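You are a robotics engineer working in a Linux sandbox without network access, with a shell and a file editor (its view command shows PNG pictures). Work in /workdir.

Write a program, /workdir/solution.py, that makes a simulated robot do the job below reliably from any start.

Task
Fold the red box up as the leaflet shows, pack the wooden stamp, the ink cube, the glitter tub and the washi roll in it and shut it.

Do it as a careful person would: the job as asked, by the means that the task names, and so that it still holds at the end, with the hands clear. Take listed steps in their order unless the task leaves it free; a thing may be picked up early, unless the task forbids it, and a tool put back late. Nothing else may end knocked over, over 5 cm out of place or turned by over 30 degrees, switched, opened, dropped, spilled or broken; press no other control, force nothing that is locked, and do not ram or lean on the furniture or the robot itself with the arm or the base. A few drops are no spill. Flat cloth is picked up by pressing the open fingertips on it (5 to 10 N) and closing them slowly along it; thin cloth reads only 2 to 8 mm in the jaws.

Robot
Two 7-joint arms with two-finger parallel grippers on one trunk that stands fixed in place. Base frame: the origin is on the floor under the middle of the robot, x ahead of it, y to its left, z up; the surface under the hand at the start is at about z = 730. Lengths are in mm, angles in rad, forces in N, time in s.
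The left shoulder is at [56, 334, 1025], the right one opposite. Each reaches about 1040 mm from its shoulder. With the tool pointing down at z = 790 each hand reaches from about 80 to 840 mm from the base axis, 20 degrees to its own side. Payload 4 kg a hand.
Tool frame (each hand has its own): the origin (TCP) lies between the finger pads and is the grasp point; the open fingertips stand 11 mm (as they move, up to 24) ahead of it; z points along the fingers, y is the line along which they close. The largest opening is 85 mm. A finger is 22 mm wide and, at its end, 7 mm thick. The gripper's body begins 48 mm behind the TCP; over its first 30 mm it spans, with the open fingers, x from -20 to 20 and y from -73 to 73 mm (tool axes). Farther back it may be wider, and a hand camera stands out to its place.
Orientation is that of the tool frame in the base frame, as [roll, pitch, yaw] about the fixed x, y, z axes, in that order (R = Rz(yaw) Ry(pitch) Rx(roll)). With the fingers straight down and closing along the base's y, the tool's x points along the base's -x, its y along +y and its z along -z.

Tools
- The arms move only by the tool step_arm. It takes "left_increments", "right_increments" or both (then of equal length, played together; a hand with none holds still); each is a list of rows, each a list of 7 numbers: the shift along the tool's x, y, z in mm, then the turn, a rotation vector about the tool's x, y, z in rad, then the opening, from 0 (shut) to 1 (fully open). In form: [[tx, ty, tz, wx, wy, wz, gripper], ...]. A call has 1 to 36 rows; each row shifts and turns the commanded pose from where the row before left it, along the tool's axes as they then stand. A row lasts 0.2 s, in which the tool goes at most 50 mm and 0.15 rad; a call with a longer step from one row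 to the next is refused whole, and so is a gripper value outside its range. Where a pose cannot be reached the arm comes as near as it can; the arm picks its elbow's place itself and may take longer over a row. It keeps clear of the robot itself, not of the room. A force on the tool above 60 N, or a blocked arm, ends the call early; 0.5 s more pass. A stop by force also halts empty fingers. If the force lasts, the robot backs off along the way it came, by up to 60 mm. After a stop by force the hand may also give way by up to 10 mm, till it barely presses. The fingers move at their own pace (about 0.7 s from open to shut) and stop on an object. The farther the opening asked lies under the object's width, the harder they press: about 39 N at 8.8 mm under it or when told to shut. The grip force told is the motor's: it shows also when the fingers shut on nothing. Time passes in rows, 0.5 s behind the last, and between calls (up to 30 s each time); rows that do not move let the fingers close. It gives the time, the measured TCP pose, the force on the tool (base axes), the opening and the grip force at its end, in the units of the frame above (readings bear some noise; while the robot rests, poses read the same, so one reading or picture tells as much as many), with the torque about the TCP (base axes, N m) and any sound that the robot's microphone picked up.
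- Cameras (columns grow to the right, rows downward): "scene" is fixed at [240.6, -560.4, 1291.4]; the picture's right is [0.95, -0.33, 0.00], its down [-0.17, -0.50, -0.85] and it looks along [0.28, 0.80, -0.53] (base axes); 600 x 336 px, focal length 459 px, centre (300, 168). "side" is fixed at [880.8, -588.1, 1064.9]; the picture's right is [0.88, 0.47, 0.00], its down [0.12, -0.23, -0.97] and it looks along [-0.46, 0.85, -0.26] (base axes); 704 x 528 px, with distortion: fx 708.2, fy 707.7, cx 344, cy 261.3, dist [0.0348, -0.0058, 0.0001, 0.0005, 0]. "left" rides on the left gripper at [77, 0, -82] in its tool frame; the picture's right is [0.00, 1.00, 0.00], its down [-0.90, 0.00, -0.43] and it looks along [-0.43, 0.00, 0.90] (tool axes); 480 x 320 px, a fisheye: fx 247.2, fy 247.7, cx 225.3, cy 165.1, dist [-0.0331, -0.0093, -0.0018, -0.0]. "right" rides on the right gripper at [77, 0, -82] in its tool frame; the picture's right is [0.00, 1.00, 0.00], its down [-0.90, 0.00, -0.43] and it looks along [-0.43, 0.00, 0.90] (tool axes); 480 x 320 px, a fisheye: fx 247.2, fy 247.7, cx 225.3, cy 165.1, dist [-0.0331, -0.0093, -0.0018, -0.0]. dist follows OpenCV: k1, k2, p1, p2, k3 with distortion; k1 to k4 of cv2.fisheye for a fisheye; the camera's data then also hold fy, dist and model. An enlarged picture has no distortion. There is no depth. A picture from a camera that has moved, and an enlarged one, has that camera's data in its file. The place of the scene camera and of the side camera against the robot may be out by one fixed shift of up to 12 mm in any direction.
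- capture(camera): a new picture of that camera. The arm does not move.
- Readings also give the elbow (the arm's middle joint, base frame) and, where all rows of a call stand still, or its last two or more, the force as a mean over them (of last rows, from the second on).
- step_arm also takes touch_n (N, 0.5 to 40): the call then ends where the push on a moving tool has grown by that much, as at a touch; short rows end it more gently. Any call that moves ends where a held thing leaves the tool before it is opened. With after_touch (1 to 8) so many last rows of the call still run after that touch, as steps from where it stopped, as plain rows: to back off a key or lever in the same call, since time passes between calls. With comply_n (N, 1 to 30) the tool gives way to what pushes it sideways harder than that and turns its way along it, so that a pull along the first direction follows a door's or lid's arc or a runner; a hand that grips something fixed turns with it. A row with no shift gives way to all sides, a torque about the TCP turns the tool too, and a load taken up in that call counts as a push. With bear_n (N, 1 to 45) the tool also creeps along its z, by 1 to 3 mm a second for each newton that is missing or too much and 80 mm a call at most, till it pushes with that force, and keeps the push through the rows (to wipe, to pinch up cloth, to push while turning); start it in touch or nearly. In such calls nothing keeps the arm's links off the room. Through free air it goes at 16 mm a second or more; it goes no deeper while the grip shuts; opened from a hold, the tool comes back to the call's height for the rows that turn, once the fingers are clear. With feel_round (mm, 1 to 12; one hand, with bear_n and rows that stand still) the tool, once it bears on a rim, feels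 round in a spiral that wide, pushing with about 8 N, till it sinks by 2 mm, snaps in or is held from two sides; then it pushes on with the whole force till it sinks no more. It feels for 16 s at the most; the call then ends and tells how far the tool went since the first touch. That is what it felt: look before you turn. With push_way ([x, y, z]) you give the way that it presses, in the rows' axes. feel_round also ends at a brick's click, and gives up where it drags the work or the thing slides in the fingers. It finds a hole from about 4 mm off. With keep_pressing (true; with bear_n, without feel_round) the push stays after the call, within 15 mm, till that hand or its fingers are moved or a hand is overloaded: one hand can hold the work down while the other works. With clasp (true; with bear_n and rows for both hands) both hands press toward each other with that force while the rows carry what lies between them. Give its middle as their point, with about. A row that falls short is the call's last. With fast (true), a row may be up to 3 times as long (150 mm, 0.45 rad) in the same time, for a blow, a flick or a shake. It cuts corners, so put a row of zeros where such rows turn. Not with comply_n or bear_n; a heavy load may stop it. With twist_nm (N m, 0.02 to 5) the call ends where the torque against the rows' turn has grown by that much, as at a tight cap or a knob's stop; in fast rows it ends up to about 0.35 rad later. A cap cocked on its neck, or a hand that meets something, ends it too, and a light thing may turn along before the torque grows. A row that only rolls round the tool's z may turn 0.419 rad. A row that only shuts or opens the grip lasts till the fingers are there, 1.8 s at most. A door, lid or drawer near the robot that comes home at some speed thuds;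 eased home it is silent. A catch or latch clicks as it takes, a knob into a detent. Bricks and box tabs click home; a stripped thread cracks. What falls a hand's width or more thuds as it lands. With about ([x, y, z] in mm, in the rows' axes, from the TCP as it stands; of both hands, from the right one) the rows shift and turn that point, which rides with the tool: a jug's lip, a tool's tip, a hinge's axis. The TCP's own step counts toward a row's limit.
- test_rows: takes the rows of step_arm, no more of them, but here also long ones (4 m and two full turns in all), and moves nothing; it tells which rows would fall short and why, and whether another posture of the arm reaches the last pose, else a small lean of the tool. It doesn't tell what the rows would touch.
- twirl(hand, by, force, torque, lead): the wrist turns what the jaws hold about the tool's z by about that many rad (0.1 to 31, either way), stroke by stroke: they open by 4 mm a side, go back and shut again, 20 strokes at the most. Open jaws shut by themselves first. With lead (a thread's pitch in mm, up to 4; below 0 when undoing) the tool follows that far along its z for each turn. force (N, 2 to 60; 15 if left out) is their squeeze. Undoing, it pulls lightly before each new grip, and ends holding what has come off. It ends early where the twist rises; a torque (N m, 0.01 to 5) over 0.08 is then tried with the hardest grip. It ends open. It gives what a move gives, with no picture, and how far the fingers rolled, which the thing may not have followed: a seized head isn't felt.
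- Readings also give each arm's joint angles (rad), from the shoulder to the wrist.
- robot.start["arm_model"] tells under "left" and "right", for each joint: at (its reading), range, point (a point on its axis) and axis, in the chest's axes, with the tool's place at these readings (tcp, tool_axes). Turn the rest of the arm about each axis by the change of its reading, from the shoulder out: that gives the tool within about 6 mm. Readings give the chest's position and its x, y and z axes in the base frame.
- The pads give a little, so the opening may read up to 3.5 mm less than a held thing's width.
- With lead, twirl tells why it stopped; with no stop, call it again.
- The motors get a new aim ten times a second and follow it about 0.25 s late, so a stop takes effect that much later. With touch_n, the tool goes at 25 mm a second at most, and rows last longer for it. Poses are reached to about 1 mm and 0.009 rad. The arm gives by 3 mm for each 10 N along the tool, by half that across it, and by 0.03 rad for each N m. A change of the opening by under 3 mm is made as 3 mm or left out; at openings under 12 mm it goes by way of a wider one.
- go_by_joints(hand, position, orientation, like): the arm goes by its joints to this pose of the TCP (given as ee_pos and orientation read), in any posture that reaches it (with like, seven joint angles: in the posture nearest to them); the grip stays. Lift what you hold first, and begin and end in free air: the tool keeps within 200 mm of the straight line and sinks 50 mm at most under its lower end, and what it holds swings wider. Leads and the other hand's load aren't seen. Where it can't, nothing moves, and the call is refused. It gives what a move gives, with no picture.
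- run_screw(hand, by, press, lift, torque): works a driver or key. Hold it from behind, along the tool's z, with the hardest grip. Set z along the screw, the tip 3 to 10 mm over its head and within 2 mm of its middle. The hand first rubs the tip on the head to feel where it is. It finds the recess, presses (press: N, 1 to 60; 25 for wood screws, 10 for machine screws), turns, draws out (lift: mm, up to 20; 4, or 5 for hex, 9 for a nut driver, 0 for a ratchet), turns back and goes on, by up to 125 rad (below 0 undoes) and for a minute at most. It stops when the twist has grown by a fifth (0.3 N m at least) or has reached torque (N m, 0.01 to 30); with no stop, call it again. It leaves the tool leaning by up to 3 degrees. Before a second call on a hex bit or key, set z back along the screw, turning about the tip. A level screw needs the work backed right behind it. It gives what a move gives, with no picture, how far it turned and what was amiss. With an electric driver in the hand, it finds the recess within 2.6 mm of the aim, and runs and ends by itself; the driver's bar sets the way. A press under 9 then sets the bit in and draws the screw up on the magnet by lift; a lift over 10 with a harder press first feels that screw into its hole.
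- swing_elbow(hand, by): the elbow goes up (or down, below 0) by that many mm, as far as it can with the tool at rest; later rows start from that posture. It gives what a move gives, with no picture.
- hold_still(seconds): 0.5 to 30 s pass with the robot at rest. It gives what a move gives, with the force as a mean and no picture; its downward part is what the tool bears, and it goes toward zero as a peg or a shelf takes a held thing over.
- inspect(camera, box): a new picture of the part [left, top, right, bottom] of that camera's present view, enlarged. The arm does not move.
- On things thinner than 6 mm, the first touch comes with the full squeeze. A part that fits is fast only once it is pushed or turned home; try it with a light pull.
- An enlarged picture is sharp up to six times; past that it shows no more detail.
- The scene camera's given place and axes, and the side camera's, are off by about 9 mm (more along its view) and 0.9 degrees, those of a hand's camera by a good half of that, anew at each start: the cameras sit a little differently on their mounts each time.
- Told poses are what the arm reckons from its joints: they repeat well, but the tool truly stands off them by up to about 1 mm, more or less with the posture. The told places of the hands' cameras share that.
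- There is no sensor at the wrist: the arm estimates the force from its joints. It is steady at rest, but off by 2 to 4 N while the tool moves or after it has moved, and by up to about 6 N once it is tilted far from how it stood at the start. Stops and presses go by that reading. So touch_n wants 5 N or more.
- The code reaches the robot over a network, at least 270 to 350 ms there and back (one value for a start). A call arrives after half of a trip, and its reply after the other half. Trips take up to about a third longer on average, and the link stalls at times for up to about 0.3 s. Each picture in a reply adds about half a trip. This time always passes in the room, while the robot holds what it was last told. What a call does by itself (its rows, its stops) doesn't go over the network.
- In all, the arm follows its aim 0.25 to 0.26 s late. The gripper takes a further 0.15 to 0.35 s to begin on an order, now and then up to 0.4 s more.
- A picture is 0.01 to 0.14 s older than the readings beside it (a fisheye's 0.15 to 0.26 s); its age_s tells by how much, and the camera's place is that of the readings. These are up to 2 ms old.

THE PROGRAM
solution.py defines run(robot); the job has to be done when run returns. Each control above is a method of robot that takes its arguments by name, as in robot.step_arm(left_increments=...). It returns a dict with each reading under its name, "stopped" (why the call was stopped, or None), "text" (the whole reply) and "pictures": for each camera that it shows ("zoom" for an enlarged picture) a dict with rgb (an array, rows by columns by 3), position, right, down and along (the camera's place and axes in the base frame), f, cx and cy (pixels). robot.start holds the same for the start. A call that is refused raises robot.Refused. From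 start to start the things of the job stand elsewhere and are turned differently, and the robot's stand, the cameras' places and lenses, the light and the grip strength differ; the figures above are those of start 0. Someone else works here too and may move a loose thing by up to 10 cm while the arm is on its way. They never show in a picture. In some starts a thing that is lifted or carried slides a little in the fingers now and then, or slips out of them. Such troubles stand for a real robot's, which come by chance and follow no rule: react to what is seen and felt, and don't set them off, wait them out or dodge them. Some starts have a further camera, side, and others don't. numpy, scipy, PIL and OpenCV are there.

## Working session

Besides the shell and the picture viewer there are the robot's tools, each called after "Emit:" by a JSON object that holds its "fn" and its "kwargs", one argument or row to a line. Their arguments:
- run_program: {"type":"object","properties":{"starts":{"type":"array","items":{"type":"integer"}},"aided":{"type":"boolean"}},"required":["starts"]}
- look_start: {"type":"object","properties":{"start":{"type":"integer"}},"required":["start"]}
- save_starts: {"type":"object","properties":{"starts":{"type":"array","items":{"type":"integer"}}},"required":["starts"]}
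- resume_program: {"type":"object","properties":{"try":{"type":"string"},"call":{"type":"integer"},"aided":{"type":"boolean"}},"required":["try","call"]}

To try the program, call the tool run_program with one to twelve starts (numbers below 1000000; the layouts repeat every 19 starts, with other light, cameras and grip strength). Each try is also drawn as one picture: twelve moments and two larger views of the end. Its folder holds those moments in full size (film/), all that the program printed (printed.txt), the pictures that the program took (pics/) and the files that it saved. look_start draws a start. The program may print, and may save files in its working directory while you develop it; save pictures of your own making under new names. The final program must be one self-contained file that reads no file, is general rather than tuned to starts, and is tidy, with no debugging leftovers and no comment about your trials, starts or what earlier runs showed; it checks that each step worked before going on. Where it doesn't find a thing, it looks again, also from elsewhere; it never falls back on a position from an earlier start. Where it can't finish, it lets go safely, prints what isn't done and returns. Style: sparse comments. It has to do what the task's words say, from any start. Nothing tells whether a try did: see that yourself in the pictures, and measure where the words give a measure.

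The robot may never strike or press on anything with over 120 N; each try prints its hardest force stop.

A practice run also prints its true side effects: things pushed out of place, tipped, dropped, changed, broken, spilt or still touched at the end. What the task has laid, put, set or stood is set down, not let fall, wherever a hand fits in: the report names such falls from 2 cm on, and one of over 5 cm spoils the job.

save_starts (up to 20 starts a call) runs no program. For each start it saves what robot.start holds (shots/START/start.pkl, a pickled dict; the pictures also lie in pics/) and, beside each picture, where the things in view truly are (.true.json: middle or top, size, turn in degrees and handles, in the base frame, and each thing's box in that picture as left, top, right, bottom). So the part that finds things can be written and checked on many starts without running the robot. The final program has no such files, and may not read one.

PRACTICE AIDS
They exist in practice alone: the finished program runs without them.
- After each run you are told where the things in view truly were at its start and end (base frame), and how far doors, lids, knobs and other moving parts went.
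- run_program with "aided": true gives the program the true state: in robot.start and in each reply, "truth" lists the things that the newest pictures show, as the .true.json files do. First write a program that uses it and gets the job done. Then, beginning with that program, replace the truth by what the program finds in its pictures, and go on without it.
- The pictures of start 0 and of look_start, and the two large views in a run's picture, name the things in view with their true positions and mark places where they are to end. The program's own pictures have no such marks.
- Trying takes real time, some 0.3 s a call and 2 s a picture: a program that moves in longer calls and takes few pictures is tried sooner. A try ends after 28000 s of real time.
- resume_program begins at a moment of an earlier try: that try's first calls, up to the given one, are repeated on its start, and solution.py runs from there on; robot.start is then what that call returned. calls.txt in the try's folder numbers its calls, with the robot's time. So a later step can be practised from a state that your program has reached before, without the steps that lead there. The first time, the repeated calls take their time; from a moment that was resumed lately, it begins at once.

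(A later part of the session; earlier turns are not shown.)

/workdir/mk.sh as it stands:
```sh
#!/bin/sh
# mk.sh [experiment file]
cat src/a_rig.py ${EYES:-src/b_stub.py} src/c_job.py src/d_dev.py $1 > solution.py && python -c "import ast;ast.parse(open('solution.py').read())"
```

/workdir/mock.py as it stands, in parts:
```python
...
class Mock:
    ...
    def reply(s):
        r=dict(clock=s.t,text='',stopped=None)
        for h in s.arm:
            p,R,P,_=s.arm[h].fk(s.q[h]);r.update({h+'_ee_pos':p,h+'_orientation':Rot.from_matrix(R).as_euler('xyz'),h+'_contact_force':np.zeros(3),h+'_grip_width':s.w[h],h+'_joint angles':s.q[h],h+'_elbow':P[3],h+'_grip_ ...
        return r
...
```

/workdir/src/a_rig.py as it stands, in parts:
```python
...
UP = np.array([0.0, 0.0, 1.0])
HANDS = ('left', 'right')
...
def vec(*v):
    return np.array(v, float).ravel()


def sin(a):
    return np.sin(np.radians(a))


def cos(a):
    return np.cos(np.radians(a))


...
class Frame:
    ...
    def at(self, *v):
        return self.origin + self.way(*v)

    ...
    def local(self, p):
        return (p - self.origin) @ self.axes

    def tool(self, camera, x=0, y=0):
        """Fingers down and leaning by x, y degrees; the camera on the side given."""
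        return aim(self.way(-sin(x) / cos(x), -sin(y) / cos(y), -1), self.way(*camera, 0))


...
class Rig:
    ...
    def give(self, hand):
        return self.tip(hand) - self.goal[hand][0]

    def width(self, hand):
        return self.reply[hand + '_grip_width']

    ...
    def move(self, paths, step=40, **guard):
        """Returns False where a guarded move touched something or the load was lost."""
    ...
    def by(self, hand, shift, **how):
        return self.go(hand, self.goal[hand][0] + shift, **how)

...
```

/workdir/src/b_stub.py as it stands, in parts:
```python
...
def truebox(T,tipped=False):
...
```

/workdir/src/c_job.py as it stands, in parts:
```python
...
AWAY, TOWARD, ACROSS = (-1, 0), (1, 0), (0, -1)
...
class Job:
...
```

Emit:
{"fn": "run_program", "kwargs": {
  "starts": [9,14,17,6,15,18],
  "aided": true
}}

```text
start 9: the program ran to its end; ended at 815 s after 387 calls; force stops 0; side effects: kitbox lid is still touched; picture: runs/046_start9/film.png
truly, at the start (base frame, mm): red box middle [400.0, -18.0, 732.0], turned 26.0 degrees; wooden stamp middle [634.0, -118.0, 740.0], turned -117.0 degrees; red box inside top [400.0, -17.0, 733.0], turned 26.0 degrees; ink cube middle [662.0, 179.0, 739.0], turned -138.0 degrees; glitter tub middle [553.0, 283.0, 741.0], turned -158.0 degrees; washi roll middle [507.0, 183.0, 740.0], turned 65.0 degrees; red box inner wall middle [465.0, -153.0, 732.0], turned to 0.0 degrees (shut 90.0, open 0.0); red box wall top middle [454.0, -129.0, 732.0], turned to 0.0 degrees (shut 90.0, open 0.0); red box front wall middle [442.0, -104.0, 732.0], turned to -0.0 degrees (shut 90.0, open 0.0); red box right front ear middle [538.0, -60.0, 732.0], turned to -0.0 degrees (shut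 90.0, open 0.0); red box left front ear middle [348.0, -152.0, 732.0], turned to -0.0 degrees (shut 90.0, open 0.0); red box right side middle [495.0, 28.0, 732.0], turned to -0.0 degrees (shut 90.0, open 0.0); red box right lid wing middle [404.0, 194.0, 731.0], turned to 0.0 degrees (shut 90.0, open 0.0); red box left side middle [305.0, -64.0, 732.0], turned to -0.0 degrees (shut 90.0, open 0.0); red box right back ear middle [454.0, 113.0, 732.0], turned to -0.0 degrees (shut 90.0, open 0.0); box leaflet middle [814.0, -30.0, 863.0], turned -91.0 degrees
truly, at the end (base frame, mm): red box middle [473.0, -65.0, 778.0], turned -180.0 degrees; wooden stamp middle [660.0, -310.0, 740.0], turned -135.0 degrees; red box inside top [473.0, -68.0, 778.0], turned -180.0 degrees; ink cube middle [662.0, 179.0, 739.0], turned -138.0 degrees; glitter tub middle [553.0, 283.0, 741.0], turned -158.0 degrees; washi roll middle [451.0, 275.0, 740.0], turned 75.0 degrees; red box lid middle [474.0, -234.0, 731.0], turned to 0.0 degrees (shut 90.0, open 0.0); red box back wall middle [473.0, -144.0, 731.0], turned to 40.7 degrees (shut 90.0, open 0.0); red box left lid wing middle [550.0, -237.0, 750.0], turned to 93.1 degrees (shut 90.0, open 0.0); red box right lid wing middle [397.0, -238.0, 750.0], turned to 90.7 degrees (shut 90.0, open 0.0); red box left back ear middle [528.0, -133.0, 751.0], turned to 87.5 degrees (shut 90.0, open 0.0); red box right back ear middle [418.0, -133.0, 752.0], turned to 89.3 degrees (shut 90.0, open 0.0); red box lid flap middle [474.0, -320.0, 732.0], turned to 0.1 degrees (shut 90.0, open 0.0); red box left side middle [555.0, -81.0, 797.0], turned to 89.1 degrees (shut 90.0, open 0.0); red box right side middle [391.0, -81.0, 797.0],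 turned to 89.1 degrees (shut 90.0, open 0.0); red box wall top middle [473.0, -45.0, 859.0], turned to 88.3 degrees (shut 90.0, open 0.0)
truly, parts that move: red box inner wall turns from 90 (shut) to 0 (open) degrees: 0 at the start, 0 to 130.9 on the way, 90.8 at the end; red box wall top turns from 90 (shut) to 0 (open) degrees: 0 at the start, -0.1 to 90.1 on the way, 88.3 at the end; red box front wall turns from 90 (shut) to 0 (open) degrees: -0 at the start, -0 to 90.6 on the way, 89.4 at the end; red box right front ear turns from 90 (shut) to 0 (open) degrees: -0 at the start, -11.2 to 149.3 on the way, 89.6 at the end; red box left front ear turns from 90 (shut) to 0 (open) degrees: -0 at the start, -12.6 to 147.9 on the way, 89.6 at the end; red box right side turns from 90 (shut) to 0 (open) degrees: -0 at the start, -0 to 139.9 on the way, 89.1 at the end; red box right lid wing turns from 90 (shut) to 0 (open) degrees: 0 at the start, 0 to 151.9 on the way, 90.7 at the end; red box left side turns from 90 (shut) to 0 (open) degrees: -0 at the start, -0 to 140.6 on the way, 89.1 at the end

== find_all t=0 box(400,-18,26) 
== lay_blank t=6 | park wooden stamp right [634,-118,730] [660,-310,730] | gripped woo r 47.5 0.0 36 36.1 20.3 | down 36.1 [0,0,2] | park washi roll left [507,183,730] [450,275,730] | gripped was l 45 0.0 42 40.3 9.3 | down 40.3 [0,0,2] | drag r -147.0 90.0 [451,-121,67] box(465,-122,61) | drag r -147.0 -90.0 [454,-88,103] box(470,-67,92) | drag r -147.0 70.0 [447,-72,121] box(459,-44,103) | drag r -147.0 -90.0 [432,-55,145] box(455,-11,111) | drag l -147.0 90.0 [427,-52,151] box(437,-18,127) | drag l -147.0 90.0 [418,-46,168] box(427,-43,163) | drag l -147.0 90.0 [460,-45,180] box(451,-47,175) | drag r 272.0 90.0 [460,-45,180] box(454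,-44,181) 
== calibrate t=267 
== fold_sides t=337 | pry -6.3 8.7 Rs=15 box(462,-47,180) Rs=139 Rfe=-10 Rbe=-10 Rs=83 Rbe=-1 Rfe=-1 | pry -0.6 9.3 Ls=22 Ls=140 Lbe=-10 Lfe=-10 Ls=84 Lbe=-1 Lfe=-1 
== fold_ears t=426 Rbe=152 Rs=80 Rbe=90 Lbe=149 Ls=80 Lbe=88 Rfe=149 Rfe=89 box(466,-45,180) Lfe=148 Lfe=88 
== fold_front t=535 | pry -1.6 10.5 IW=6 WT=6 FW=3 FW=1 IW=72 IW=126 WT=10 FW=6 Lfe=91 WT=15 IW=111 FW=91 Ls=83 Rs=83 Rfe=91 | pinch 20.9 [-45,-64,29] 0 !heard: click, click / stopped in row 7 (left hand): the held thing left the tool; the commanded pose is now the measured one IW=91 WT=90 Rs=89 Ls=89 | lock 9.5 2 WT=88 FW=89 
== fold_back t=617 BW=91 Lbe=93 Rbe=93 box(469,-117,180) Rbe=89 Lbe=88 box(469,-63,180) 
== fold_lid t=672 BW=42 | pry 0.2 6.2 Rw=13 box(474,-64,181) Rw=151 Rw=91 | pry -0.6 8.7 Lw=18 Lw=155 Lw=93 | pry -2.2 -1.1 | pry -32.7 -0.5 | pry -2.1 -1.2 | pry -55.8 -0.5 Not done: a panel could not be lifted

end t=814

start 14: the program ran to its end; ended at 962 s after 450 calls; force stops 0; side effects: none; picture: runs/046_start14/film.png
truly, at the start (base frame, mm): red box middle [360.0, 112.0, 732.0], turned -21.0 degrees; wooden stamp middle [591.0, -1.0, 740.0], turned -62.0 degrees; red box inside top [361.0, 113.0, 733.0], turned -21.0 degrees; ink cube middle [513.0, -111.0, 739.0], turned -60.0 degrees; glitter tub middle [646.0, 260.0, 741.0], turned 133.0 degrees; washi roll middle [615.0, 164.0, 740.0], turned -27.0 degrees; red box right front ear middle [424.0, -17.0, 732.0], turned to -0.0 degrees (shut 90.0, open 0.0); red box lid flap middle [458.0, 366.0, 731.0], turned to -0.0 degrees (shut 90.0, open 0.0); red box lid middle [427.0, 286.0, 731.0], turned to 0.1 degrees (shut 90.0, open 0.0); red box right lid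 wing middle [517.0, 254.0, 731.0], turned to 0.0 degrees (shut 90.0, open 0.0); red box right side middle [459.0, 74.0, 732.0], turned to -0.0 degrees (shut 90.0, open 0.0); red box inner wall middle [306.0, -29.0, 732.0], turned to 0.0 degrees (shut 90.0, open 0.0); red box wall top middle [316.0, -3.0, 732.0], turned to 0.0 degrees (shut 90.0, open 0.0); red box left lid wing middle [339.0, 322.0, 731.0], turned to 0.0 degrees (shut 90.0, open 0.0); red box front wall middle [326.0, 22.0, 732.0], turned to -0.0 degrees (shut 90.0, open 0.0); red box back wall middle [395.0, 201.0, 732.0], turned to -0.1 degrees (shut 90.0, open 0.0)
truly, at the end (base frame, mm): red box middle [476.0, -48.0, 731.0], turned 180.0 degrees; wooden stamp middle [442.0, -80.0, 743.0], turned 180.0 degrees; red box inside top [476.0, -49.0, 733.0], turned 180.0 degrees; ink cube middle [509.0, -78.0, 742.0], turned 0.0 degrees; glitter tub middle [510.0, -20.0, 744.0], turned -175.0 degrees; washi roll middle [444.0, -20.0, 743.0], turned 35.0 degrees; red box wall top middle [476.0, 21.0, 780.0], turned to 82.1 degrees (shut 90.0, open 0.0); red box front wall middle [476.0, 24.0, 756.0], turned to 89.5 degrees (shut 90.0, open 0.0); red box inner wall middle [476.0, 17.0, 757.0], turned to 96.9 degrees (shut 90.0, open 0.0); red box lid flap middle [476.0, 13.0, 758.0], turned to 86.5 degrees (shut 90.0, open 0.0); red box left front ear middle [528.0, 21.0, 756.0], turned to 89.6 degrees (shut 90.0, open 0.0); red box right front ear middle [423.0, 21.0, 756.0], turned to 89.6 degrees (shut 90.0, open 0.0); red box left back ear middle [530.0, -116.0, 756.0], turned to 89.4 degrees (shut 90.0, open 0.0); red box back wall middle [476.0, -120.0, 756.0], turned to 87.4 degrees (shut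 90.0, open 0.0); red box lid middle [476.0, -55.0, 779.0], turned to 93.2 degrees (shut 90.0, open 0.0); red box right back ear middle [421.0, -116.0, 756.0], turned to 89.6 degrees (shut 90.0, open 0.0)
truly, parts that move: red box right front ear turns from 90 (shut) to 0 (open) degrees: -0 at the start, -7.8 to 148.5 on the way, 89.6 at the end; red box lid flap turns from 90 (shut) to 0 (open) degrees: -0 at the start, -0 to 123.1 on the way, 86.5 at the end; red box lid turns from 90 (shut) to 0 (open) degrees: 0.1 at the start, -0 to 93.2 on the way, 93.2 at the end; red box right lid wing turns from 90 (shut) to 0 (open) degrees: 0 at the start, 0 to 151.1 on the way, 90.1 at the end; red box right side turns from 90 (shut) to 0 (open) degrees: -0 at the start, -0 to 138.2 on the way, 89.4 at the end; red box inner wall turns from 90 (shut) to 0 (open) degrees: 0 at the start, 0 to 134.2 on the way, 96.9 at the end; red box wall top turns from 90 (shut) to 0 (open) degrees: 0 at the start, -0.1 to 83.9 on the way, 82.1 at the end; red box left lid wing turns from 90 (shut) to 0 (open) degrees: 0 at the start, 0 to 157.9 on the way, 93.7 at the end

== find_all t=0 box(360,112,339) 
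== lay_blank t=18 | park ink cube left [513,-111,730] [660,50,730] | gripped ink l 74.2 0.0 34 34.0 18.1 | down 34.0 [0,0,2] | park wooden stamp right [591,-1,730] [660,-310,730] | gripped woo r 8.0 0.0 36 35.9 18.2 | down 35.9 [0,0,2] | drag l 272.0 -90.0 [351,-126,-62] box(367,-126,301) | drag r 272.0 -110.0 [346,-91,-100] box(359,-102,266) | drag r 272.0 -90.0 [360,-62,-134] box(366,-72,230) | drag r 272.0 90.0 [442,-47,-171] box(439,-54,194) | drag l -147.0 90.0 [460,-45,-180] box(458,-45,180) 
== calibrate t=206 
== fold_sides t=282 | pry -4.3 7.8 Rs=15 box(464,-48,180) Rs=138 Rfe=-6 Rbe=-6 Rs=82 Rfe=-1 Rbe=-1 | pry -0.9 9.4 Ls=22 Ls=140 Lbe=-10 Lfe=-10 Ls=84 Lbe=-1 Lfe=-1 
== fold_ears t=363 Rbe=152 Rs=77 Rbe=91 Lbe=148 Ls=81 Lbe=88 Rfe=148 Rs=80 box(468,-47,180) Rfe=88 Lfe=148 Lfe=88 
== fold_front t=468 | pry -3.6 10.4 IW=7 WT=7 IW=73 IW=127 FW=5 Lfe=90 WT=17 IW=115 FW=90 Ls=84 Rs=84 Rfe=90 | pinch 18.4 [-45,-63,26] 0 !heard: click, click IW=97 WT=83 Rs=89 Ls=89 | lock 9.7 2 
== fold_back t=545 BW=90 Lbe=90 box(471,-118,180) Lbe=87 box(470,-64,180) 
== fold_lid t=600 BW=41 | pry -0.1 6.0 Rw=14 box(475,-65,181) Rw=151 Rw=90 | pry 0.2 8.8 Lw=19 Lw=157 Lw=94 | pry -1.3 10.4 flap=11 flap=123 flap=73 box(475,-47,180) 
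== pack t=728 | gripped woo r 26.4 0.0 36 35.9 18.8 | down 35.9 [0,0,2] | gripped ink l 74.2 0.0 34 34.0 17.9 | down 34.0 [0,0,3] | gripped was l 45 0.0 42 40.5 11.6 | down 40.5 [1,0,3] | gripped gli l 45 0.0 40 39.5 18.9 | down 39.5 [0,0,2] 
== shut_lid t=877 BW=89 Lbe=90 lid=61 flap=102 lid=67 flap=92 lid=83 BW=86 Rbe=89 flap=86 lid=93 
end t=961

start 17: the program ran to its end; ended at 1061 s after 502 calls; force stops 0; side effects: none; picture: runs/046_start17/film.png
truly, at the start (base frame, mm): red box middle [371.0, -25.0, 732.0], turned 14.0 degrees; wooden stamp middle [661.0, 47.0, 740.0], turned 89.0 degrees; red box inside top [370.0, -23.0, 733.0], turned 14.0 degrees; ink cube middle [584.0, 74.0, 739.0], turned 30.0 degrees; glitter tub middle [585.0, 345.0, 741.0], turned -171.0 degrees; washi roll middle [534.0, 186.0, 740.0], turned 71.0 degrees; red box right front ear middle [497.0, -94.0, 732.0], turned to -0.0 degrees (shut 90.0, open 0.0); red box inner wall middle [407.0, -170.0, 732.0], turned to 0.0 degrees (shut 90.0, open 0.0); red box wall top middle [400.0, -144.0, 732.0], turned to 0.0 degrees (shut 90.0, open 0.0); red box front wall middle [394.0, -118.0, 732.0], turned to -0.0 degrees (shut 90.0, open 0.0); red box right side middle [473.0, 1.0, 732.0], turned to -0.0 degrees (shut 90.0, open 0.0); red box left front ear middle [292.0, -144.0, 732.0], turned to -0.0 degrees (shut 90.0, open 0.0); red box right lid wing middle [418.0, 182.0, 731.0], turned to 0.0 degrees (shut 90.0, open 0.0); red box left side middle [268.0, -50.0, 732.0], turned to -0.0 degrees (shut 90.0, open 0.0); box leaflet middle [819.0, -18.0, 863.0], turned -86.0 degrees; red box right back ear middle [450.0, 93.0, 732.0], turned to -0.0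 degrees (shut 90.0, open 0.0)
truly, at the end (base frame, mm): red box middle [474.0, 12.0, 731.0], turned -180.0 degrees; wooden stamp middle [442.0, -20.0, 743.0], turned -180.0 degrees; red box inside top [474.0, 11.0, 733.0], turned -180.0 degrees; ink cube middle [508.0, -20.0, 742.0], turned 90.0 degrees; glitter tub middle [508.0, 40.0, 744.0], turned -127.0 degrees; washi roll middle [442.0, 40.0, 743.0], turned 139.0 degrees; red box wall top middle [473.0, 81.0, 780.0], turned to 89.3 degrees (shut 90.0, open 0.0); red box front wall middle [473.0, 84.0, 756.0], turned to 89.4 degrees (shut 90.0, open 0.0); red box inner wall middle [473.0, 77.0, 756.0], turned to 89.9 degrees (shut 90.0, open 0.0); red box left front ear middle [526.0, 81.0, 756.0], turned to 89.6 degrees (shut 90.0, open 0.0); red box right front ear middle [421.0, 80.0, 756.0], turned to 89.6 degrees (shut 90.0, open 0.0); red box lid flap middle [474.0, -51.0, 916.0], turned to -24.1 degrees (shut 90.0, open 0.0); red box lid middle [475.0, -69.0, 833.0], turned to 55.7 degrees (shut 90.0, open 0.0); red box left lid wing middle [551.0, -50.0, 830.0], turned to 90.8 degrees (shut 90.0, open 0.0); red box left side middle [556.0, 13.0, 756.0], turned to 89.2 degrees (shut 90.0, open 0.0); red box right side middle [392.0, 12.0, 756.0], turned to 89.5 degrees (shut 90.0, open 0.0)
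truly, parts that move: red box right front ear turns from 90 (shut) to 0 (open) degrees: -0 at the start, -9.8 to 146.7 on the way, 89.6 at the end; red box inner wall turns from 90 (shut) to 0 (open) degrees: 0 at the start, 0 to 132.1 on the way, 89.9 at the end; red box wall top turns from 90 (shut) to 0 (open) degrees: 0 at the start, -0.1 to 91 on the way, 89.3 at the end; red box front wall turns from 90 (shut) to 0 (open) degrees: -0 at the start, -0 to 90.6 on the way, 89.4 at the end; red box right side turns from 90 (shut) to 0 (open) degrees: -0 at the start, -0 to 139.2 on the way, 89.5 at the end; red box left front ear turns from 90 (shut) to 0 (open) degrees: -0 at the start, -12.4 to 150.2 on the way, 89.6 at the end; red box right lid wing turns from 90 (shut) to 0 (open) degrees: 0 at the start, 0 to 151.8 on the way, 89.1 at the end; red box left side turns from 90 (shut) to 0 (open) degrees: -0 at the start, -0 to 140.4 on the way, 89.2 at the end

== find_all t=0 box(371,-25,14) 
== lay_blank t=18 | park ink cube left [584,74,730] [630,140,730] | gripped ink l 56.2 0.0 34 34.0 22.1 | down 34.0 [0,0,2] | park washi roll left [534,186,730] [585,215,730] | gripped was l 45 0.0 42 40.5 11.4 | down 40.5 [0,1,3] | drag r -147.0 90.0 [445,-131,55] box(451,-132,46) | drag r -147.0 90.0 [455,-103,87] box(475,-85,76) | drag r -147.0 70.0 [449,-76,116] box(458,-45,97) | drag r -147.0 -90.0 [436,-59,139] box(458,-17,105) | drag l -147.0 90.0 [431,-55,146] box(455,-16,111) | drag l -147.0 90.0 [426,-52,151] box(433,-16,129) | drag l -147.0 90.0 [420,-46,169] box(429,-43,165) | drag l -147.0 90.0 [460,-45,180] box(452,-48,175) | drag r 272.0 90.0 [460,-45,180] box(455,-45,180) 
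== calibrate t=295 
== fold_sides t=364 | pry -4.4 7.9 Rs=15 box(462,-48,180) Rs=139 Rfe=-8 Rbe=-8 Rs=83 Rfe=-1 Rbe=-1 | pry -1.3 8.9 Ls=22 Ls=140 Lbe=-10 Lfe=-10 Ls=84 Lbe=-1 Lfe=-1 
== fold_ears t=448 Rbe=152 Rs=80 Rbe=90 Lbe=149 Ls=80 Lbe=89 Rfe=146 Rfe=87 box(466,-46,180) Lfe=149 Lfe=89 
== fold_front t=558 | pry -2.2 10.8 IW=7 WT=7 FW=2 IW=72 IW=127 FW=6 Lfe=91 WT=10 IW=114 FW=91 Ls=83 Rs=83 Rfe=91 | pinch 19.7 [-46,-63,37] 0 !heard: click, click / stopped in row 7 (left hand): the held thing left the tool; the commanded pose is now the measured one IW=90 WT=91 Rs=89 Ls=89 | lock 9.7 2 FW=89 
== fold_back t=636 BW=91 WT=89 Rbe=92 Lbe=92 box(470,-118,181) Rbe=89 Lbe=88 box(469,-64,181) 
== fold_lid t=692 BW=42 | pry 0.3 6.3 Rw=14 box(474,-65,181) Rw=151 Rw=91 | pry -1.2 7.2 Lw=20 Lw=154 Lw=93 | pry -1.8 9.4 flap=11 flap=6 box(473,-47,180) 
== pack t=825 | gripped woo l 24.4 0.0 36 35.9 18.9 | down 35.9 [0,0,2] | gripped ink l 55.6 0.0 34 34.0 21.6 | down 34.0 [0,0,2] | gripped was l 45 0.0 42 40.0 11.7 | down 40.0 [1,0,2] | gripped gli l 45 0.0 40 40.0 17.3 | down 40.0 [0,0,2] 
== shut_lid t=970 BW=88 lid=60 BW=90 Lbe=90 lid=78 flap=16 BW=86 box(475,-55,180) lid=58 flap=-26 Lw=91 Rw=89 BW=73 box(473,-46,180) flap=-24 lid=56 box(474,12,180) 
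end t=1060

start 6: the program ran to its end; ended at 919 s after 434 calls; force stops 0; side effects: none; picture: runs/046_start6/film.png
truly, at the start (base frame, mm): red box middle [402.0, 251.0, 731.0], turned 143.0 degrees; wooden stamp middle [579.0, 233.0, 742.0], turned 6.0 degrees; red box inside top [400.0, 250.0, 733.0], turned 143.0 degrees; ink cube middle [547.0, 14.0, 739.0], turned -134.0 degrees; glitter tub middle [669.0, 224.0, 741.0], turned -85.0 degrees; washi roll middle [578.0, 97.0, 740.0], turned 107.0 degrees; red box right front ear middle [376.0, 392.0, 731.0], turned to -0.0 degrees (shut 90.0, open 0.0); red box inner wall middle [492.0, 371.0, 731.0], turned to 0.0 degrees (shut 90.0, open 0.0); red box wall top middle [476.0, 350.0, 731.0], turned to 0.0 degrees (shut 90.0, open 0.0); red box front wall middle [459.0, 328.0, 731.0], turned to 0.0 degrees (shut 90.0, open 0.0); red box right side middle [317.0, 315.0, 731.0], turned to -0.0 degrees (shut 90.0, open 0.0); red box left front ear middle [544.0, 266.0, 731.0], turned to -0.0 degrees (shut 90.0, open 0.0); red box left side middle [486.0, 188.0, 731.0], turned to -0.0 degrees (shut 90.0, open 0.0); red box right back ear middle [260.0, 239.0, 731.0], turned to 0.0 degrees (shut 90.0, open 0.0); red box back wall middle [344.0, 175.0, 731.0], turned to -0.0 degrees (shut 90.0, open 0.0)
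truly, at the end (base frame, mm): red box middle [475.0, 31.0, 731.0], turned 180.0 degrees; wooden stamp middle [508.0, 58.0, 743.0], turned 90.0 degrees; red box inside top [475.0, 30.0, 733.0], turned 180.0 degrees; ink cube middle [441.0, -3.0, 742.0], turned -90.0 degrees; glitter tub middle [441.0, 57.0, 744.0], turned 0.0 degrees; washi roll middle [507.0, -2.0, 743.0], turned 176.0 degrees; red box wall top middle [475.0, 100.0, 780.0], turned to 80.8 degrees (shut 90.0, open 0.0); red box front wall middle [475.0, 103.0, 756.0], turned to 89.5 degrees (shut 90.0, open 0.0); red box inner wall middle [475.0, 96.0, 757.0], turned to 98.3 degrees (shut 90.0, open 0.0); red box right front ear middle [422.0, 100.0, 756.0], turned to 89.6 degrees (shut 90.0, open 0.0); red box left front ear middle [528.0, 100.0, 756.0], turned to 89.6 degrees (shut 90.0, open 0.0); red box lid flap middle [475.0, -34.0, 916.0], turned to -23.9 degrees (shut 90.0, open 0.0); red box lid middle [475.0, -51.0, 833.0], turned to 55.3 degrees (shut 90.0, open 0.0); red box right side middle [393.0, 31.0, 756.0], turned to 89.1 degrees (shut 90.0, open 0.0); red box left side middle [557.0, 31.0, 756.0], turned to 89.1 degrees (shut 90.0, open 0.0); red box right lid wing middle [398.0, -32.0, 830.0], turned to 88.9 degrees (shut 90.0, open 0.0)
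truly, parts that move: red box right front ear turns from 90 (shut) to 0 (open) degrees: -0 at the start, -9.4 to 148.7 on the way, 89.6 at the end; red box inner wall turns from 90 (shut) to 0 (open) degrees: 0 at the start, 0 to 130.8 on the way, 98.3 at the end; red box wall top turns from 90 (shut) to 0 (open) degrees: 0 at the start, 0 to 82.5 on the way, 80.8 at the end; red box front wall turns from 90 (shut) to 0 (open) degrees: 0 at the start, 0 to 90.6 on the way, 89.5 at the end; red box right side turns from 90 (shut) to 0 (open) degrees: -0 at the start, -0 to 139 on the way, 89.1 at the end; red box left front ear turns from 90 (shut) to 0 (open) degrees: -0 at the start, -11.3 to 145.9 on the way, 89.6 at the end; red box left side turns from 90 (shut) to 0 (open) degrees: -0 at the start, -0 to 139.9 on the way, 89.1 at the end; red box right back ear turns from 90 (shut) to 0 (open) degrees: 0 at the start, -9.4 to 153 on the way, 89.3 at the end

== find_all t=0 box(402,251,143) 
== lay_blank t=31 | park ink cube left [547,14,730] [660,50,730] | gripped ink l 79.1 0.0 34 34.1 24.9 | down 34.1 [0,0,2] | park washi roll left [578,97,730] [645,140,730] | gripped was l 45 0.0 42 40.3 18.6 | down 40.3 [0,0,2] | park wooden stamp left [579,233,730] [630,305,730] | gripped woo l 16.9 0.0 46 45.9 24.7 | down 45.9 [1,0,6] | drag l -147.0 90.0 [460,-45,180] box(455,-40,177) | drag r 272.0 90.0 [460,-45,180] box(458,-44,180) 
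== calibrate t=164 
== fold_sides t=233 | pry -4.4 7.9 Rs=14 box(464,-47,179) Rs=138 Rfe=-8 Rbe=-8 Rs=83 Rfe=-1 Rbe=-1 | pry -0.8 9.4 Ls=22 Ls=139 Lbe=-8 Lfe=-8 Ls=83 Lbe=-1 Lfe=-1 
== fold_ears t=315 Rbe=152 Rs=79 Rbe=91 Lbe=149 Ls=78 Lbe=88 Rfe=148 Rfe=89 box(468,-46,180) Lfe=146 Lfe=86 
== fold_front t=424 | pry -3.5 10.9 IW=8 WT=8 IW=72 IW=127 FW=6 Lfe=90 IW=112 FW=91 Ls=82 Rs=82 | pinch 21.1 [-47,-63,39] 0 !heard: click, click IW=99 WT=82 Rs=89 Ls=89 | lock 9.6 2 
== fold_back t=503 BW=90 Lbe=90 box(469,-118,180) Lbe=88 box(469,-63,180) 
== fold_lid t=559 BW=42 | pry -0.5 6.5 Rw=13 box(473,-64,181) Rw=152 Rw=91 | pry 0.3 8.6 Lw=18 Lw=155 Lw=93 | pry -1.8 10.2 flap=10 flap=6 box(473,-47,180) 
== pack t=688 | gripped ink l 79.2 0.0 34 34.1 27.6 | down 34.1 [0,0,2] | gripped was l 45 0.0 42 40.3 18.6 | down 40.3 [0,0,3] | gripped gli l 15 0.0 40 40.0 20.8 | down 40.0 [0,0,3] | gripped woo l 24.9 0.0 46 45.9 27.3 | down 45.9 [0,-1,9] 
== shut_lid t=831 BW=87 Rfe=91 lid=60 BW=90 Lbe=90 lid=81 flap=13 BW=86 Rbe=89 box(475,-52,180) lid=58 flap=-24 Rw=89 Lw=91 BW=73 box(474,-46,180) lid=55 box(475,31,180) 
end t=918

start 15: the program ran to its end; ended at 601 s after 285 calls; force stops 0; side effects: kitbox lid is still touched; picture: runs/046_start15/film.png
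truly, at the start (base frame, mm): red box middle [435.0, 199.0, 731.0], turned -176.0 degrees; wooden stamp middle [641.0, 85.0, 740.0], turned -121.0 degrees; red box inside top [435.0, 197.0, 733.0], turned -176.0 degrees; ink cube middle [635.0, 160.0, 739.0], turned 44.0 degrees; glitter tub middle [504.0, 353.0, 744.0], turned -161.0 degrees; washi roll middle [591.0, 356.0, 740.0], turned 162.0 degrees; red box right lid wing middle [354.0, 3.0, 731.0], turned to 0.0 degrees (shut 90.0, open 0.0); red box lid middle [448.0, 13.0, 731.0], turned to 0.0 degrees (shut 90.0, open 0.0); red box right back ear middle [336.0, 96.0, 731.0], turned to 0.0 degrees (shut 90.0, open 0.0); red box back wall middle [442.0, 104.0, 731.0], turned to 0.0 degrees (shut 90.0, open 0.0); red box lid flap middle [454.0, -72.0, 731.0], turned to 0.0 degrees (shut 90.0, open 0.0); red box left lid wing middle [543.0, 17.0, 731.0], turned to 0.0 degrees (shut 90.0, open 0.0); red box right side middle [329.0, 191.0, 731.0], turned to -0.0 degrees (shut 90.0, open 0.0); red box left back ear middle [547.0, 112.0, 731.0], turned to 0.0 degrees (shut 90.0, open 0.0); red box inner wall middle [424.0, 349.0, 731.0], turned to 0.0 degrees (shut 90.0, open 0.0); red box wall top middle [426.0, 322.0, 731.0], turned to 0.0 degrees (shut 90.0, open 0.0)
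truly, at the end (base frame, mm): red box middle [479.0, -75.0, 778.0], turned 178.0 degrees; wooden stamp middle [641.0, 85.0, 740.0], turned -121.0 degrees; red box inside top [479.0, -77.0, 778.0], turned 178.0 degrees; ink cube middle [635.0, 160.0, 739.0], turned 44.0 degrees; glitter tub middle [631.0, 276.0, 741.0], turned -176.0 degrees; washi roll middle [591.0, 356.0, 740.0], turned 162.0 degrees; red box lid middle [474.0, -244.0, 731.0], turned to 0.0 degrees (shut 90.0, open 0.0); red box back wall middle [477.0, -154.0, 731.0], turned to 40.2 degrees (shut 90.0, open 0.0); red box left lid wing middle [550.0, -250.0, 750.0], turned to 92.1 degrees (shut 90.0, open 0.0); red box right lid wing middle [397.0, -245.0, 750.0], turned to 90.7 degrees (shut 90.0, open 0.0); red box left back ear middle [532.0, -145.0, 752.0], turned to 88.0 degrees (shut 90.0, open 0.0); red box right back ear middle [422.0, -141.0, 752.0], turned to 89.7 degrees (shut 90.0, open 0.0); red box lid flap middle [471.0, -330.0, 732.0], turned to 0.1 degrees (shut 90.0, open 0.0); red box left side middle [560.0, -93.0, 796.0], turned to 89.6 degrees (shut 90.0, open 0.0); red box right side middle [397.0, -88.0, 796.0], turned to 89.6 degrees (shut 90.0, open 0.0); red box wall top middle [480.0, -54.0, 859.0], turned to 92.3 degrees (shut 90.0, open 0.0)
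truly, parts that move: red box right lid wing turns from 90 (shut) to 0 (open) degrees: 0 at the start, 0 to 151.9 on the way, 90.7 at the end; red box lid turns from 90 (shut) to 0 (open) degrees: 0 at the start, 0 to 0.6 on the way, 0 at the end; red box right back ear turns from 90 (shut) to 0 (open) degrees: 0 at the start, -10.3 to 152.5 on the way, 89.7 at the end; red box back wall turns from 90 (shut) to 0 (open) degrees: 0 at the start, -0.5 to 90.5 on the way, 40.2 at the end; red box lid flap turns from 90 (shut) to 0 (open) degrees: 0 at the start, 0 to 0.1 on the way, 0.1 at the end; red box left lid wing turns from 90 (shut) to 0 (open) degrees: 0 at the start, 0 to 154.3 on the way, 92.1 at the end; red box right side turns from 90 (shut) to 0 (open) degrees: -0 at the start, -0 to 139.4 on the way, 89.6 at the end; red box left back ear turns from 90 (shut) to 0 (open) degrees: 0 at the start, -12 to 149.7 on the way, 88 at the end

== find_all t=0 box(435,199,184) 
== lay_blank t=19 | park glitter tub left [504,353,730] [630,275,730] | gripped gli l 45 0.0 40 39.1 17.5 | down 39.1 [0,0,3] | drag l -147.0 90.0 [460,-45,-180] box(461,-55,178) 
== calibrate t=67 
== fold_sides t=143 | pry -5.6 7.9 Rs=15 box(469,-58,178) Rs=139 Rfe=-9 Rbe=-9 Rs=83 Rfe=-1 Rbe=-1 | pry -0.7 9.2 Ls=22 Ls=139 Lbe=-9 Lfe=-9 Ls=83 Lbe=-1 Lfe=-1 
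== fold_ears t=225 Rbe=152 Rs=80 Rbe=91 Lbe=150 Ls=78 Lbe=89 Rfe=145 box(473,-57,178) Rfe=87 Lfe=148 Ls=80 Lfe=88 
== fold_front t=334 | pry -2.5 10.6 IW=6 WT=7 FW=3 FW=1 IW=71 IW=125 WT=9 FW=5 Lfe=90 IW=110 FW=90 Ls=82 Rs=82 Rfe=90 | pinch 23.5 [-45,-62,32] 0 !heard: click, click / stopped in row 7 (left hand): the held thing left the tool; the commanded pose is now the measured one IW=88 WT=92 Rs=90 Ls=90 | lock 9.6 2 
== fold_back t=413 BW=90 box(474,-128,178) box(475,-74,178) 
== fold_lid t=467 BW=41 | pry 0.3 6.2 Rw=13 box(480,-75,178) Rw=152 Rw=91 | pry -1.0 8.8 Lw=17 Lw=153 Lw=92 | pry -2.0 -0.1 | pry -3.0 -1.0 | pry -2.4 -0.9 | pry -36.2 -0.5 Not done: a panel could not be lifted

end t=600

start 18: the program ran to its end; ended at 961 s after 451 calls; force stops 0; side effects: none; picture: runs/046_start18/film.png
truly, at the start (base frame, mm): red box middle [470.0, 216.0, 731.0], turned 143.0 degrees; wooden stamp middle [482.0, -174.0, 740.0], turned 103.0 degrees; red box inside top [469.0, 215.0, 733.0], turned 143.0 degrees; ink cube middle [599.0, -106.0, 739.0], turned 111.0 degrees; glitter tub middle [634.0, 24.0, 741.0], turned -4.0 degrees; washi roll middle [551.0, -9.0, 740.0], turned 59.0 degrees; red box back wall middle [413.0, 139.0, 731.0], turned to -0.0 degrees (shut 90.0, open 0.0); red box right back ear middle [329.0, 202.0, 731.0], turned to 0.0 degrees (shut 90.0, open 0.0); red box right side middle [385.0, 279.0, 731.0], turned to -0.0 degrees (shut 90.0, open 0.0); red box left back ear middle [498.0, 77.0, 731.0], turned to 0.0 degrees (shut 90.0, open 0.0); red box lid middle [359.0, 66.0, 731.0], turned to -0.0 degrees (shut 90.0, open 0.0); red box left side middle [555.0, 153.0, 731.0], turned to -0.0 degrees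 (shut 90.0, open 0.0); red box right lid wing middle [281.0, 121.0, 731.0], turned to 0.0 degrees (shut 90.0, open 0.0); red box front wall middle [527.0, 293.0, 731.0], turned to -0.0 degrees (shut 90.0, open 0.0); red box left lid wing middle [433.0, 7.0, 731.0], turned to 0.0 degrees (shut 90.0, open 0.0); red box right front ear middle [443.0, 357.0, 731.0], turned to -0.0 degrees (shut 90.0, open 0.0)
truly, at the end (base frame, mm): red box middle [493.0, -45.0, 731.0], turned -180.0 degrees; wooden stamp middle [599.0, -69.0, 740.0], turned -6.0 degrees; red box inside top [493.0, -46.0, 733.0], turned -180.0 degrees; ink cube middle [461.0, -17.0, 742.0], turned 0.0 degrees; glitter tub middle [526.0, -77.0, 744.0], turned -81.0 degrees; washi roll middle [460.0, -77.0, 743.0], turned -18.0 degrees; red box wall top middle [493.0, 24.0, 780.0], turned to 87.6 degrees (shut 90.0, open 0.0); red box front wall middle [493.0, 27.0, 756.0], turned to 89.4 degrees (shut 90.0, open 0.0); red box inner wall middle [493.0, 20.0, 756.0], turned to 91.5 degrees (shut 90.0, open 0.0); red box lid flap middle [493.0, 16.0, 760.0], turned to 87.1 degrees (shut 90.0, open 0.0); red box left front ear middle [545.0, 24.0, 756.0], turned to 89.6 degrees (shut 90.0, open 0.0); red box right front ear middle [440.0, 24.0, 756.0], turned to 89.6 degrees (shut 90.0, open 0.0); red box left back ear middle [548.0, -113.0, 756.0], turned to 89.4 degrees (shut 90.0, open 0.0); red box back wall middle [493.0, -117.0, 756.0], turned to 87.4 degrees (shut 90.0, open 0.0); red box lid middle [493.0, -52.0, 780.0], turned to 92.4 degrees (shut 90.0, open 0.0); red box right back ear middle [438.0, -113.0, 756.0], turned to 89.4 degrees (shut 90.0, open 0.0)
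truly, parts that move: red box back wall turns from 90 (shut) to 0 (open) degrees: -0 at the start, -0.9 to 90.8 on the way, 87.4 at the end; red box right back ear turns from 90 (shut) to 0 (open) degrees: 0 at the start, -10.9 to 151.4 on the way, 89.4 at the end; red box right side turns from 90 (shut) to 0 (open) degrees: -0 at the start, -0 to 139.7 on the way, 89.1 at the end; red box left back ear turns from 90 (shut) to 0 (open) degrees: 0 at the start, -10.8 to 150.3 on the way, 89.4 at the end; red box lid turns from 90 (shut) to 0 (open) degrees: -0 at the start, -0 to 92.4 on the way, 92.4 at the end; red box left side turns from 90 (shut) to 0 (open) degrees: -0 at the start, -0 to 139.7 on the way, 89.3 at the end; red box right lid wing turns from 90 (shut) to 0 (open) degrees: 0 at the start, 0 to 152.7 on the way, 90.9 at the end; red box front wall turns from 90 (shut) to 0 (open) degrees: -0 at the start, -0 to 90.6 on the way, 89.4 at the end

== find_all t=0 box(470,216,143) 
== lay_blank t=5 | park wooden stamp right [482,-174,730] [620,-340,730] | gripped woo r 8.0 0.0 36 36.0 17.3 | down 36.0 [0,0,2] | park ink cube right [599,-106,730] [545,-400,730] | gripped ink r 8.0 0.0 34 33.9 17.3 | down 33.9 [0,0,2] | park washi roll right [551,-9,730] [635,-430,730] | gripped was r 45 0.0 42 40.0 9.6 | down 40.0 [0,0,2] | park glitter tub right [634,24,730] [395,-415,730] | gripped gli r 45 0.0 40 39.1 17.3 | down 39.1 [0,0,2] | drag l -147.0 90.0 [465,-45,180] box(479,-48,184) | drag r 272.0 90.0 [465,-45,-180] box(474,-44,180) 
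== calibrate t=181 
== fold_sides t=251 | pry -5.7 8.0 Rs=15 box(482,-47,179) Rs=139 Rfe=-10 Rbe=-10 Rs=83 Rbe=-1 Rfe=-1 | pry -1.1 9.0 Ls=22 Ls=139 Lbe=-9 Lfe=-9 Ls=83 Lbe=-1 Lfe=-1 
== fold_ears t=337 Rbe=151 Rs=80 Rbe=90 Lbe=150 Ls=80 Lbe=89 Rfe=148 Rfe=89 Lfe=148 box(486,-45,180) Lfe=88 
== fold_front t=448 | pry -3.2 11.5 IW=7 WT=7 IW=74 IW=127 FW=6 Lfe=90 WT=10 IW=114 FW=90 Ls=83 Rs=83 | pinch 20.9 [-46,-63,32] 0 !heard: click, click / stopped in row 7 (left hand): the held thing left the tool; the commanded pose is now the measured one IW=91 WT=89 Rs=89 Ls=89 | lock 9.6 2 
== fold_back t=530 BW=91 Lbe=95 Rbe=95 box(488,-116,180) Rbe=89 Lbe=88 box(488,-62,180) 
== fold_lid t=587 BW=42 | pry 0.1 5.9 Rw=12 box(493,-63,181) Rw=152 Rw=91 | pry -1.7 7.5 Lw=20 Lw=154 Lw=93 | pry -2.2 10.1 flap=15 flap=122 flap=72 box(492,-45,180) 
== pack t=720 | gripped was r 45 0.0 42 39.7 9.4 | down 40.0 [0,0,3] | gripped gli r 45 0.0 40 39.1 20.4 | down 39.1 [0,0,2] | gripped ink r 25.2 0.0 34 33.9 17.7 | down 33.9 [1,0,2] | gripped woo r 25.3 0.0 36 36.0 17.3 !stopped in row 22 (right hand): the held thing left the tool; the commanded pose is now the measured one | down 31.6 [1,0,0] 
== shut_lid t=870 BW=87 Rfe=91 lid=60 BW=90 Lbe=90 flap=103 lid=66 flap=92 lid=83 BW=86 flap=87 lid=92 
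end t=960
```

```bash
cd /workdir; ls runs/046_start9 | head; awk '$0~/./' runs/046_start9/calls.txt | sed -n '325,372p' | cut -c1-110; ls exp | tail -20; cat exp/$(ls -t exp | head -1)
```

```text
calls.txt
film
film.png
log.pkl
pics
printed.txt
solution.py
325 701.6 s capture
326 712.7 s hold_still
327 715.9 s step_arm
328 719.3 s step_arm
329 719.7 s capture
330 720.2 s capture
331 722.1 s step_arm
332 724.2 s step_arm
333 727.3 s step_arm
334 727.7 s capture
335 728.2 s capture
336 731.2 s step_arm
337 732.9 s step_arm
338 736.8 s step_arm
339 737.2 s capture
340 737.8 s capture
341 748.8 s hold_still
342 752.6 s step_arm
343 754.7 s step_arm
344 755.0 s capture
345 755.6 s capture
346 758.2 s step_arm
347 760.2 s step_arm
348 763.5 s step_arm
349 763.8 s capture
350 764.4 s capture
351 765.7 s step_arm
352 767.1 s step_arm
353 767.5 s capture
354 768.1 s capture
355 770.1 s step_arm
356 772.4 s step_arm
357 773.5 s step_arm
358 775.0 s step_arm
359 776.5 s step_arm
360 779.6 s step_arm
361 780.0 s capture
362 780.5 s capture
363 781.8 s step_arm
364 783.9 s step_arm
365 784.2 s capture
366 784.8 s capture
367 787.6 s step_arm
368 789.8 s step_arm
369 792.8 s step_arm
370 793.2 s capture
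371 793.8 s capture
372 795.0 s step_arm
e1.py
e2.py
e3.py

def run(robot):
    j=Job(robot);rig=j.rig;j.tell=lambda T:0;hand='right'
    j.box=Frame(400,-18,26);rig.rise('left',200);j.rest('left');rig.rise(hand,200)
    y,side=-147,90
    spot=j.box.at(0,y,200);rig.station(hand,spot,twist_of(hand,spot,j.box.yaw+side));rig.grip(hand,85)
    for turn,tilt,depth,step in ((30,0,7,12),(-30,0,7,12),(30,1.2,7,12),(-30,1.2,7,12),(30,2.2,7,12),(-30,2.2,7,12),(30,1.8,14,12),(-30,1.8,14,12),(30,1.2,7,4),(-30,1.2,7,4)):
        j.locate(hand);b=j.box;m=b.at(0,55,0)
        path=[Frame(*(m-Frame(0,0,b.yaw+t).way(0,55,0))[:2],b.yaw+t) for t in np.linspace(0,turn,13)]
        def over(f,z,t=0):
            u=f.way(np.sign(turn),0,0)
            return f.at(0,y,z),Rot.from_rotvec(np.cross(u,UP)*np.radians(t))*upright(f.yaw+side),85
        rig.move({hand:[over(path[0],40),over(path[0],8)]},step=20);rig.move({hand:[over(path[0],-depth)]},step=4)
        rig.move({hand:[over(f,-depth,tilt*(k>0)) for k,f in enumerate(path)]},step=step)
        f=path[-1];R=rig.pose(hand,85)[1]
        print(f"\nturn {turn} tilt {tilt} d {depth} step {step}: e {rig.give(hand)@f.axes} rot {np.degrees((R*over(f,0)[1].inv()).as_rotvec())@f.axes} F {vec(rig.reply[hand+'_contact_force'])@f.axes} M {vec(rig.reply[hand+'_ft_torque'])@f.axes*10}",end='')
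        rig.ease(hand,120);j.locate(hand);print(' got %.1f'%wrap(j.box.yaw-b.yaw),'spot off',f.local(j.box.at(0,y,0))[:2],end='')
```

```bash
cd /workdir && cat > exp/p1.py <<'EOF'

def run(robot):
    j=Job(robot);rig=j.rig;j.tell=lambda T:0;hand='right'
    T={t['name']:t for h in HANDS for t in robot.capture(camera=h)['truth']}
    j.box=truebox(T);print(j.box.x,j.box.y,j.box.yaw,[(n,t['centre'],t.get('pivot')) for n,t in T.items() if n in('red box lid','red box lid flap','red box back wall')])
    def st(tag):
        T={t['name']:t for t in robot.capture(camera='left')['truth']}
        tip,R,_=rig.pose(hand,0);f=T.get('red box lid flap',{})
        print(tag,'tip',j.box.local(tip),'e',rig.give(hand)@j.box.axes,'rot',np.degrees((R*rig.goal[hand][1].inv()).as_rotvec())@j.box.axes,'F',vec(rig.reply[hand+'_contact_force'])@j.box.axes,'w',rig.width(hand),'flap',f.get('now'),'lid',T.get('red box lid',{}).get('now'))
    turn=j.box.tool(AWAY);half,wide=7.5,11;length=38
    for squeeze,low in ((8,1),(8,3)):
        rim, way = j.box.at(0,291, 0), j.box.way(0,1, 0);along=j.box.way(-1,0,0)
        def pose(point, a=0):
            under = np.interp(a, [3, 11], [0, 2.4])
            roll = np.arcsin(under / wide) * np.interp(a, [40, 65], [1, 0])
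            yaw = np.radians(np.interp(a, [11, 15, 40, 65], [7, -4, -4, 0]))
            lean = np.radians(np.interp(a, [15, 27, 40, 65], [0, 10, 10, 0]))
            tilt = (Rot.from_rotvec(np.cross(way, along) * yaw) * Rot.from_rotvec(np.cross(UP, way) * lean)
                    * Rot.from_rotvec(np.cross(along, UP) * roll))
            return point + tilt.apply(way * half - UP * under), tilt * turn, 0
        start = rim + way * 10
        rig.move({hand: [pose(start + UP * 60), pose(start + UP * 5)]});st('above')
        rig.move({hand: [pose(start - UP*low)]}, step=5);st('down')
        depth=squeeze+1
        rig.move({hand: [pose(rim - UP*low - way * depth)]}, step=5);st('in')
        for _ in range(3):
            missing = squeeze - rig.give(hand) @ way
            if missing < 0.7: break
            depth += max(2, missing * 1.4)
            rig.move({hand: [pose(rim - UP*low - way * depth)]}, step=4);st('in')
        hinge = rim + way * (rig.give(hand) @ way - depth - 1 - length);radius = length - squeeze
        for a in [2, 4, 6, 8, 10, 11.5, 13, 15, 18, 21, 24]:
            rig.move({hand: [pose(hinge + way * radius * cos(a)+ UP * (radius * sin(a) + np.interp(a, [0, 15, 90], [-low, 1, 2])), a)]});st(a)
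        rig.by(hand, way * 20 + UP * 5);rig.by(hand, UP * 60);st('off')
EOF
./mk.sh exp/p1.py
```

```text
(no output)
```

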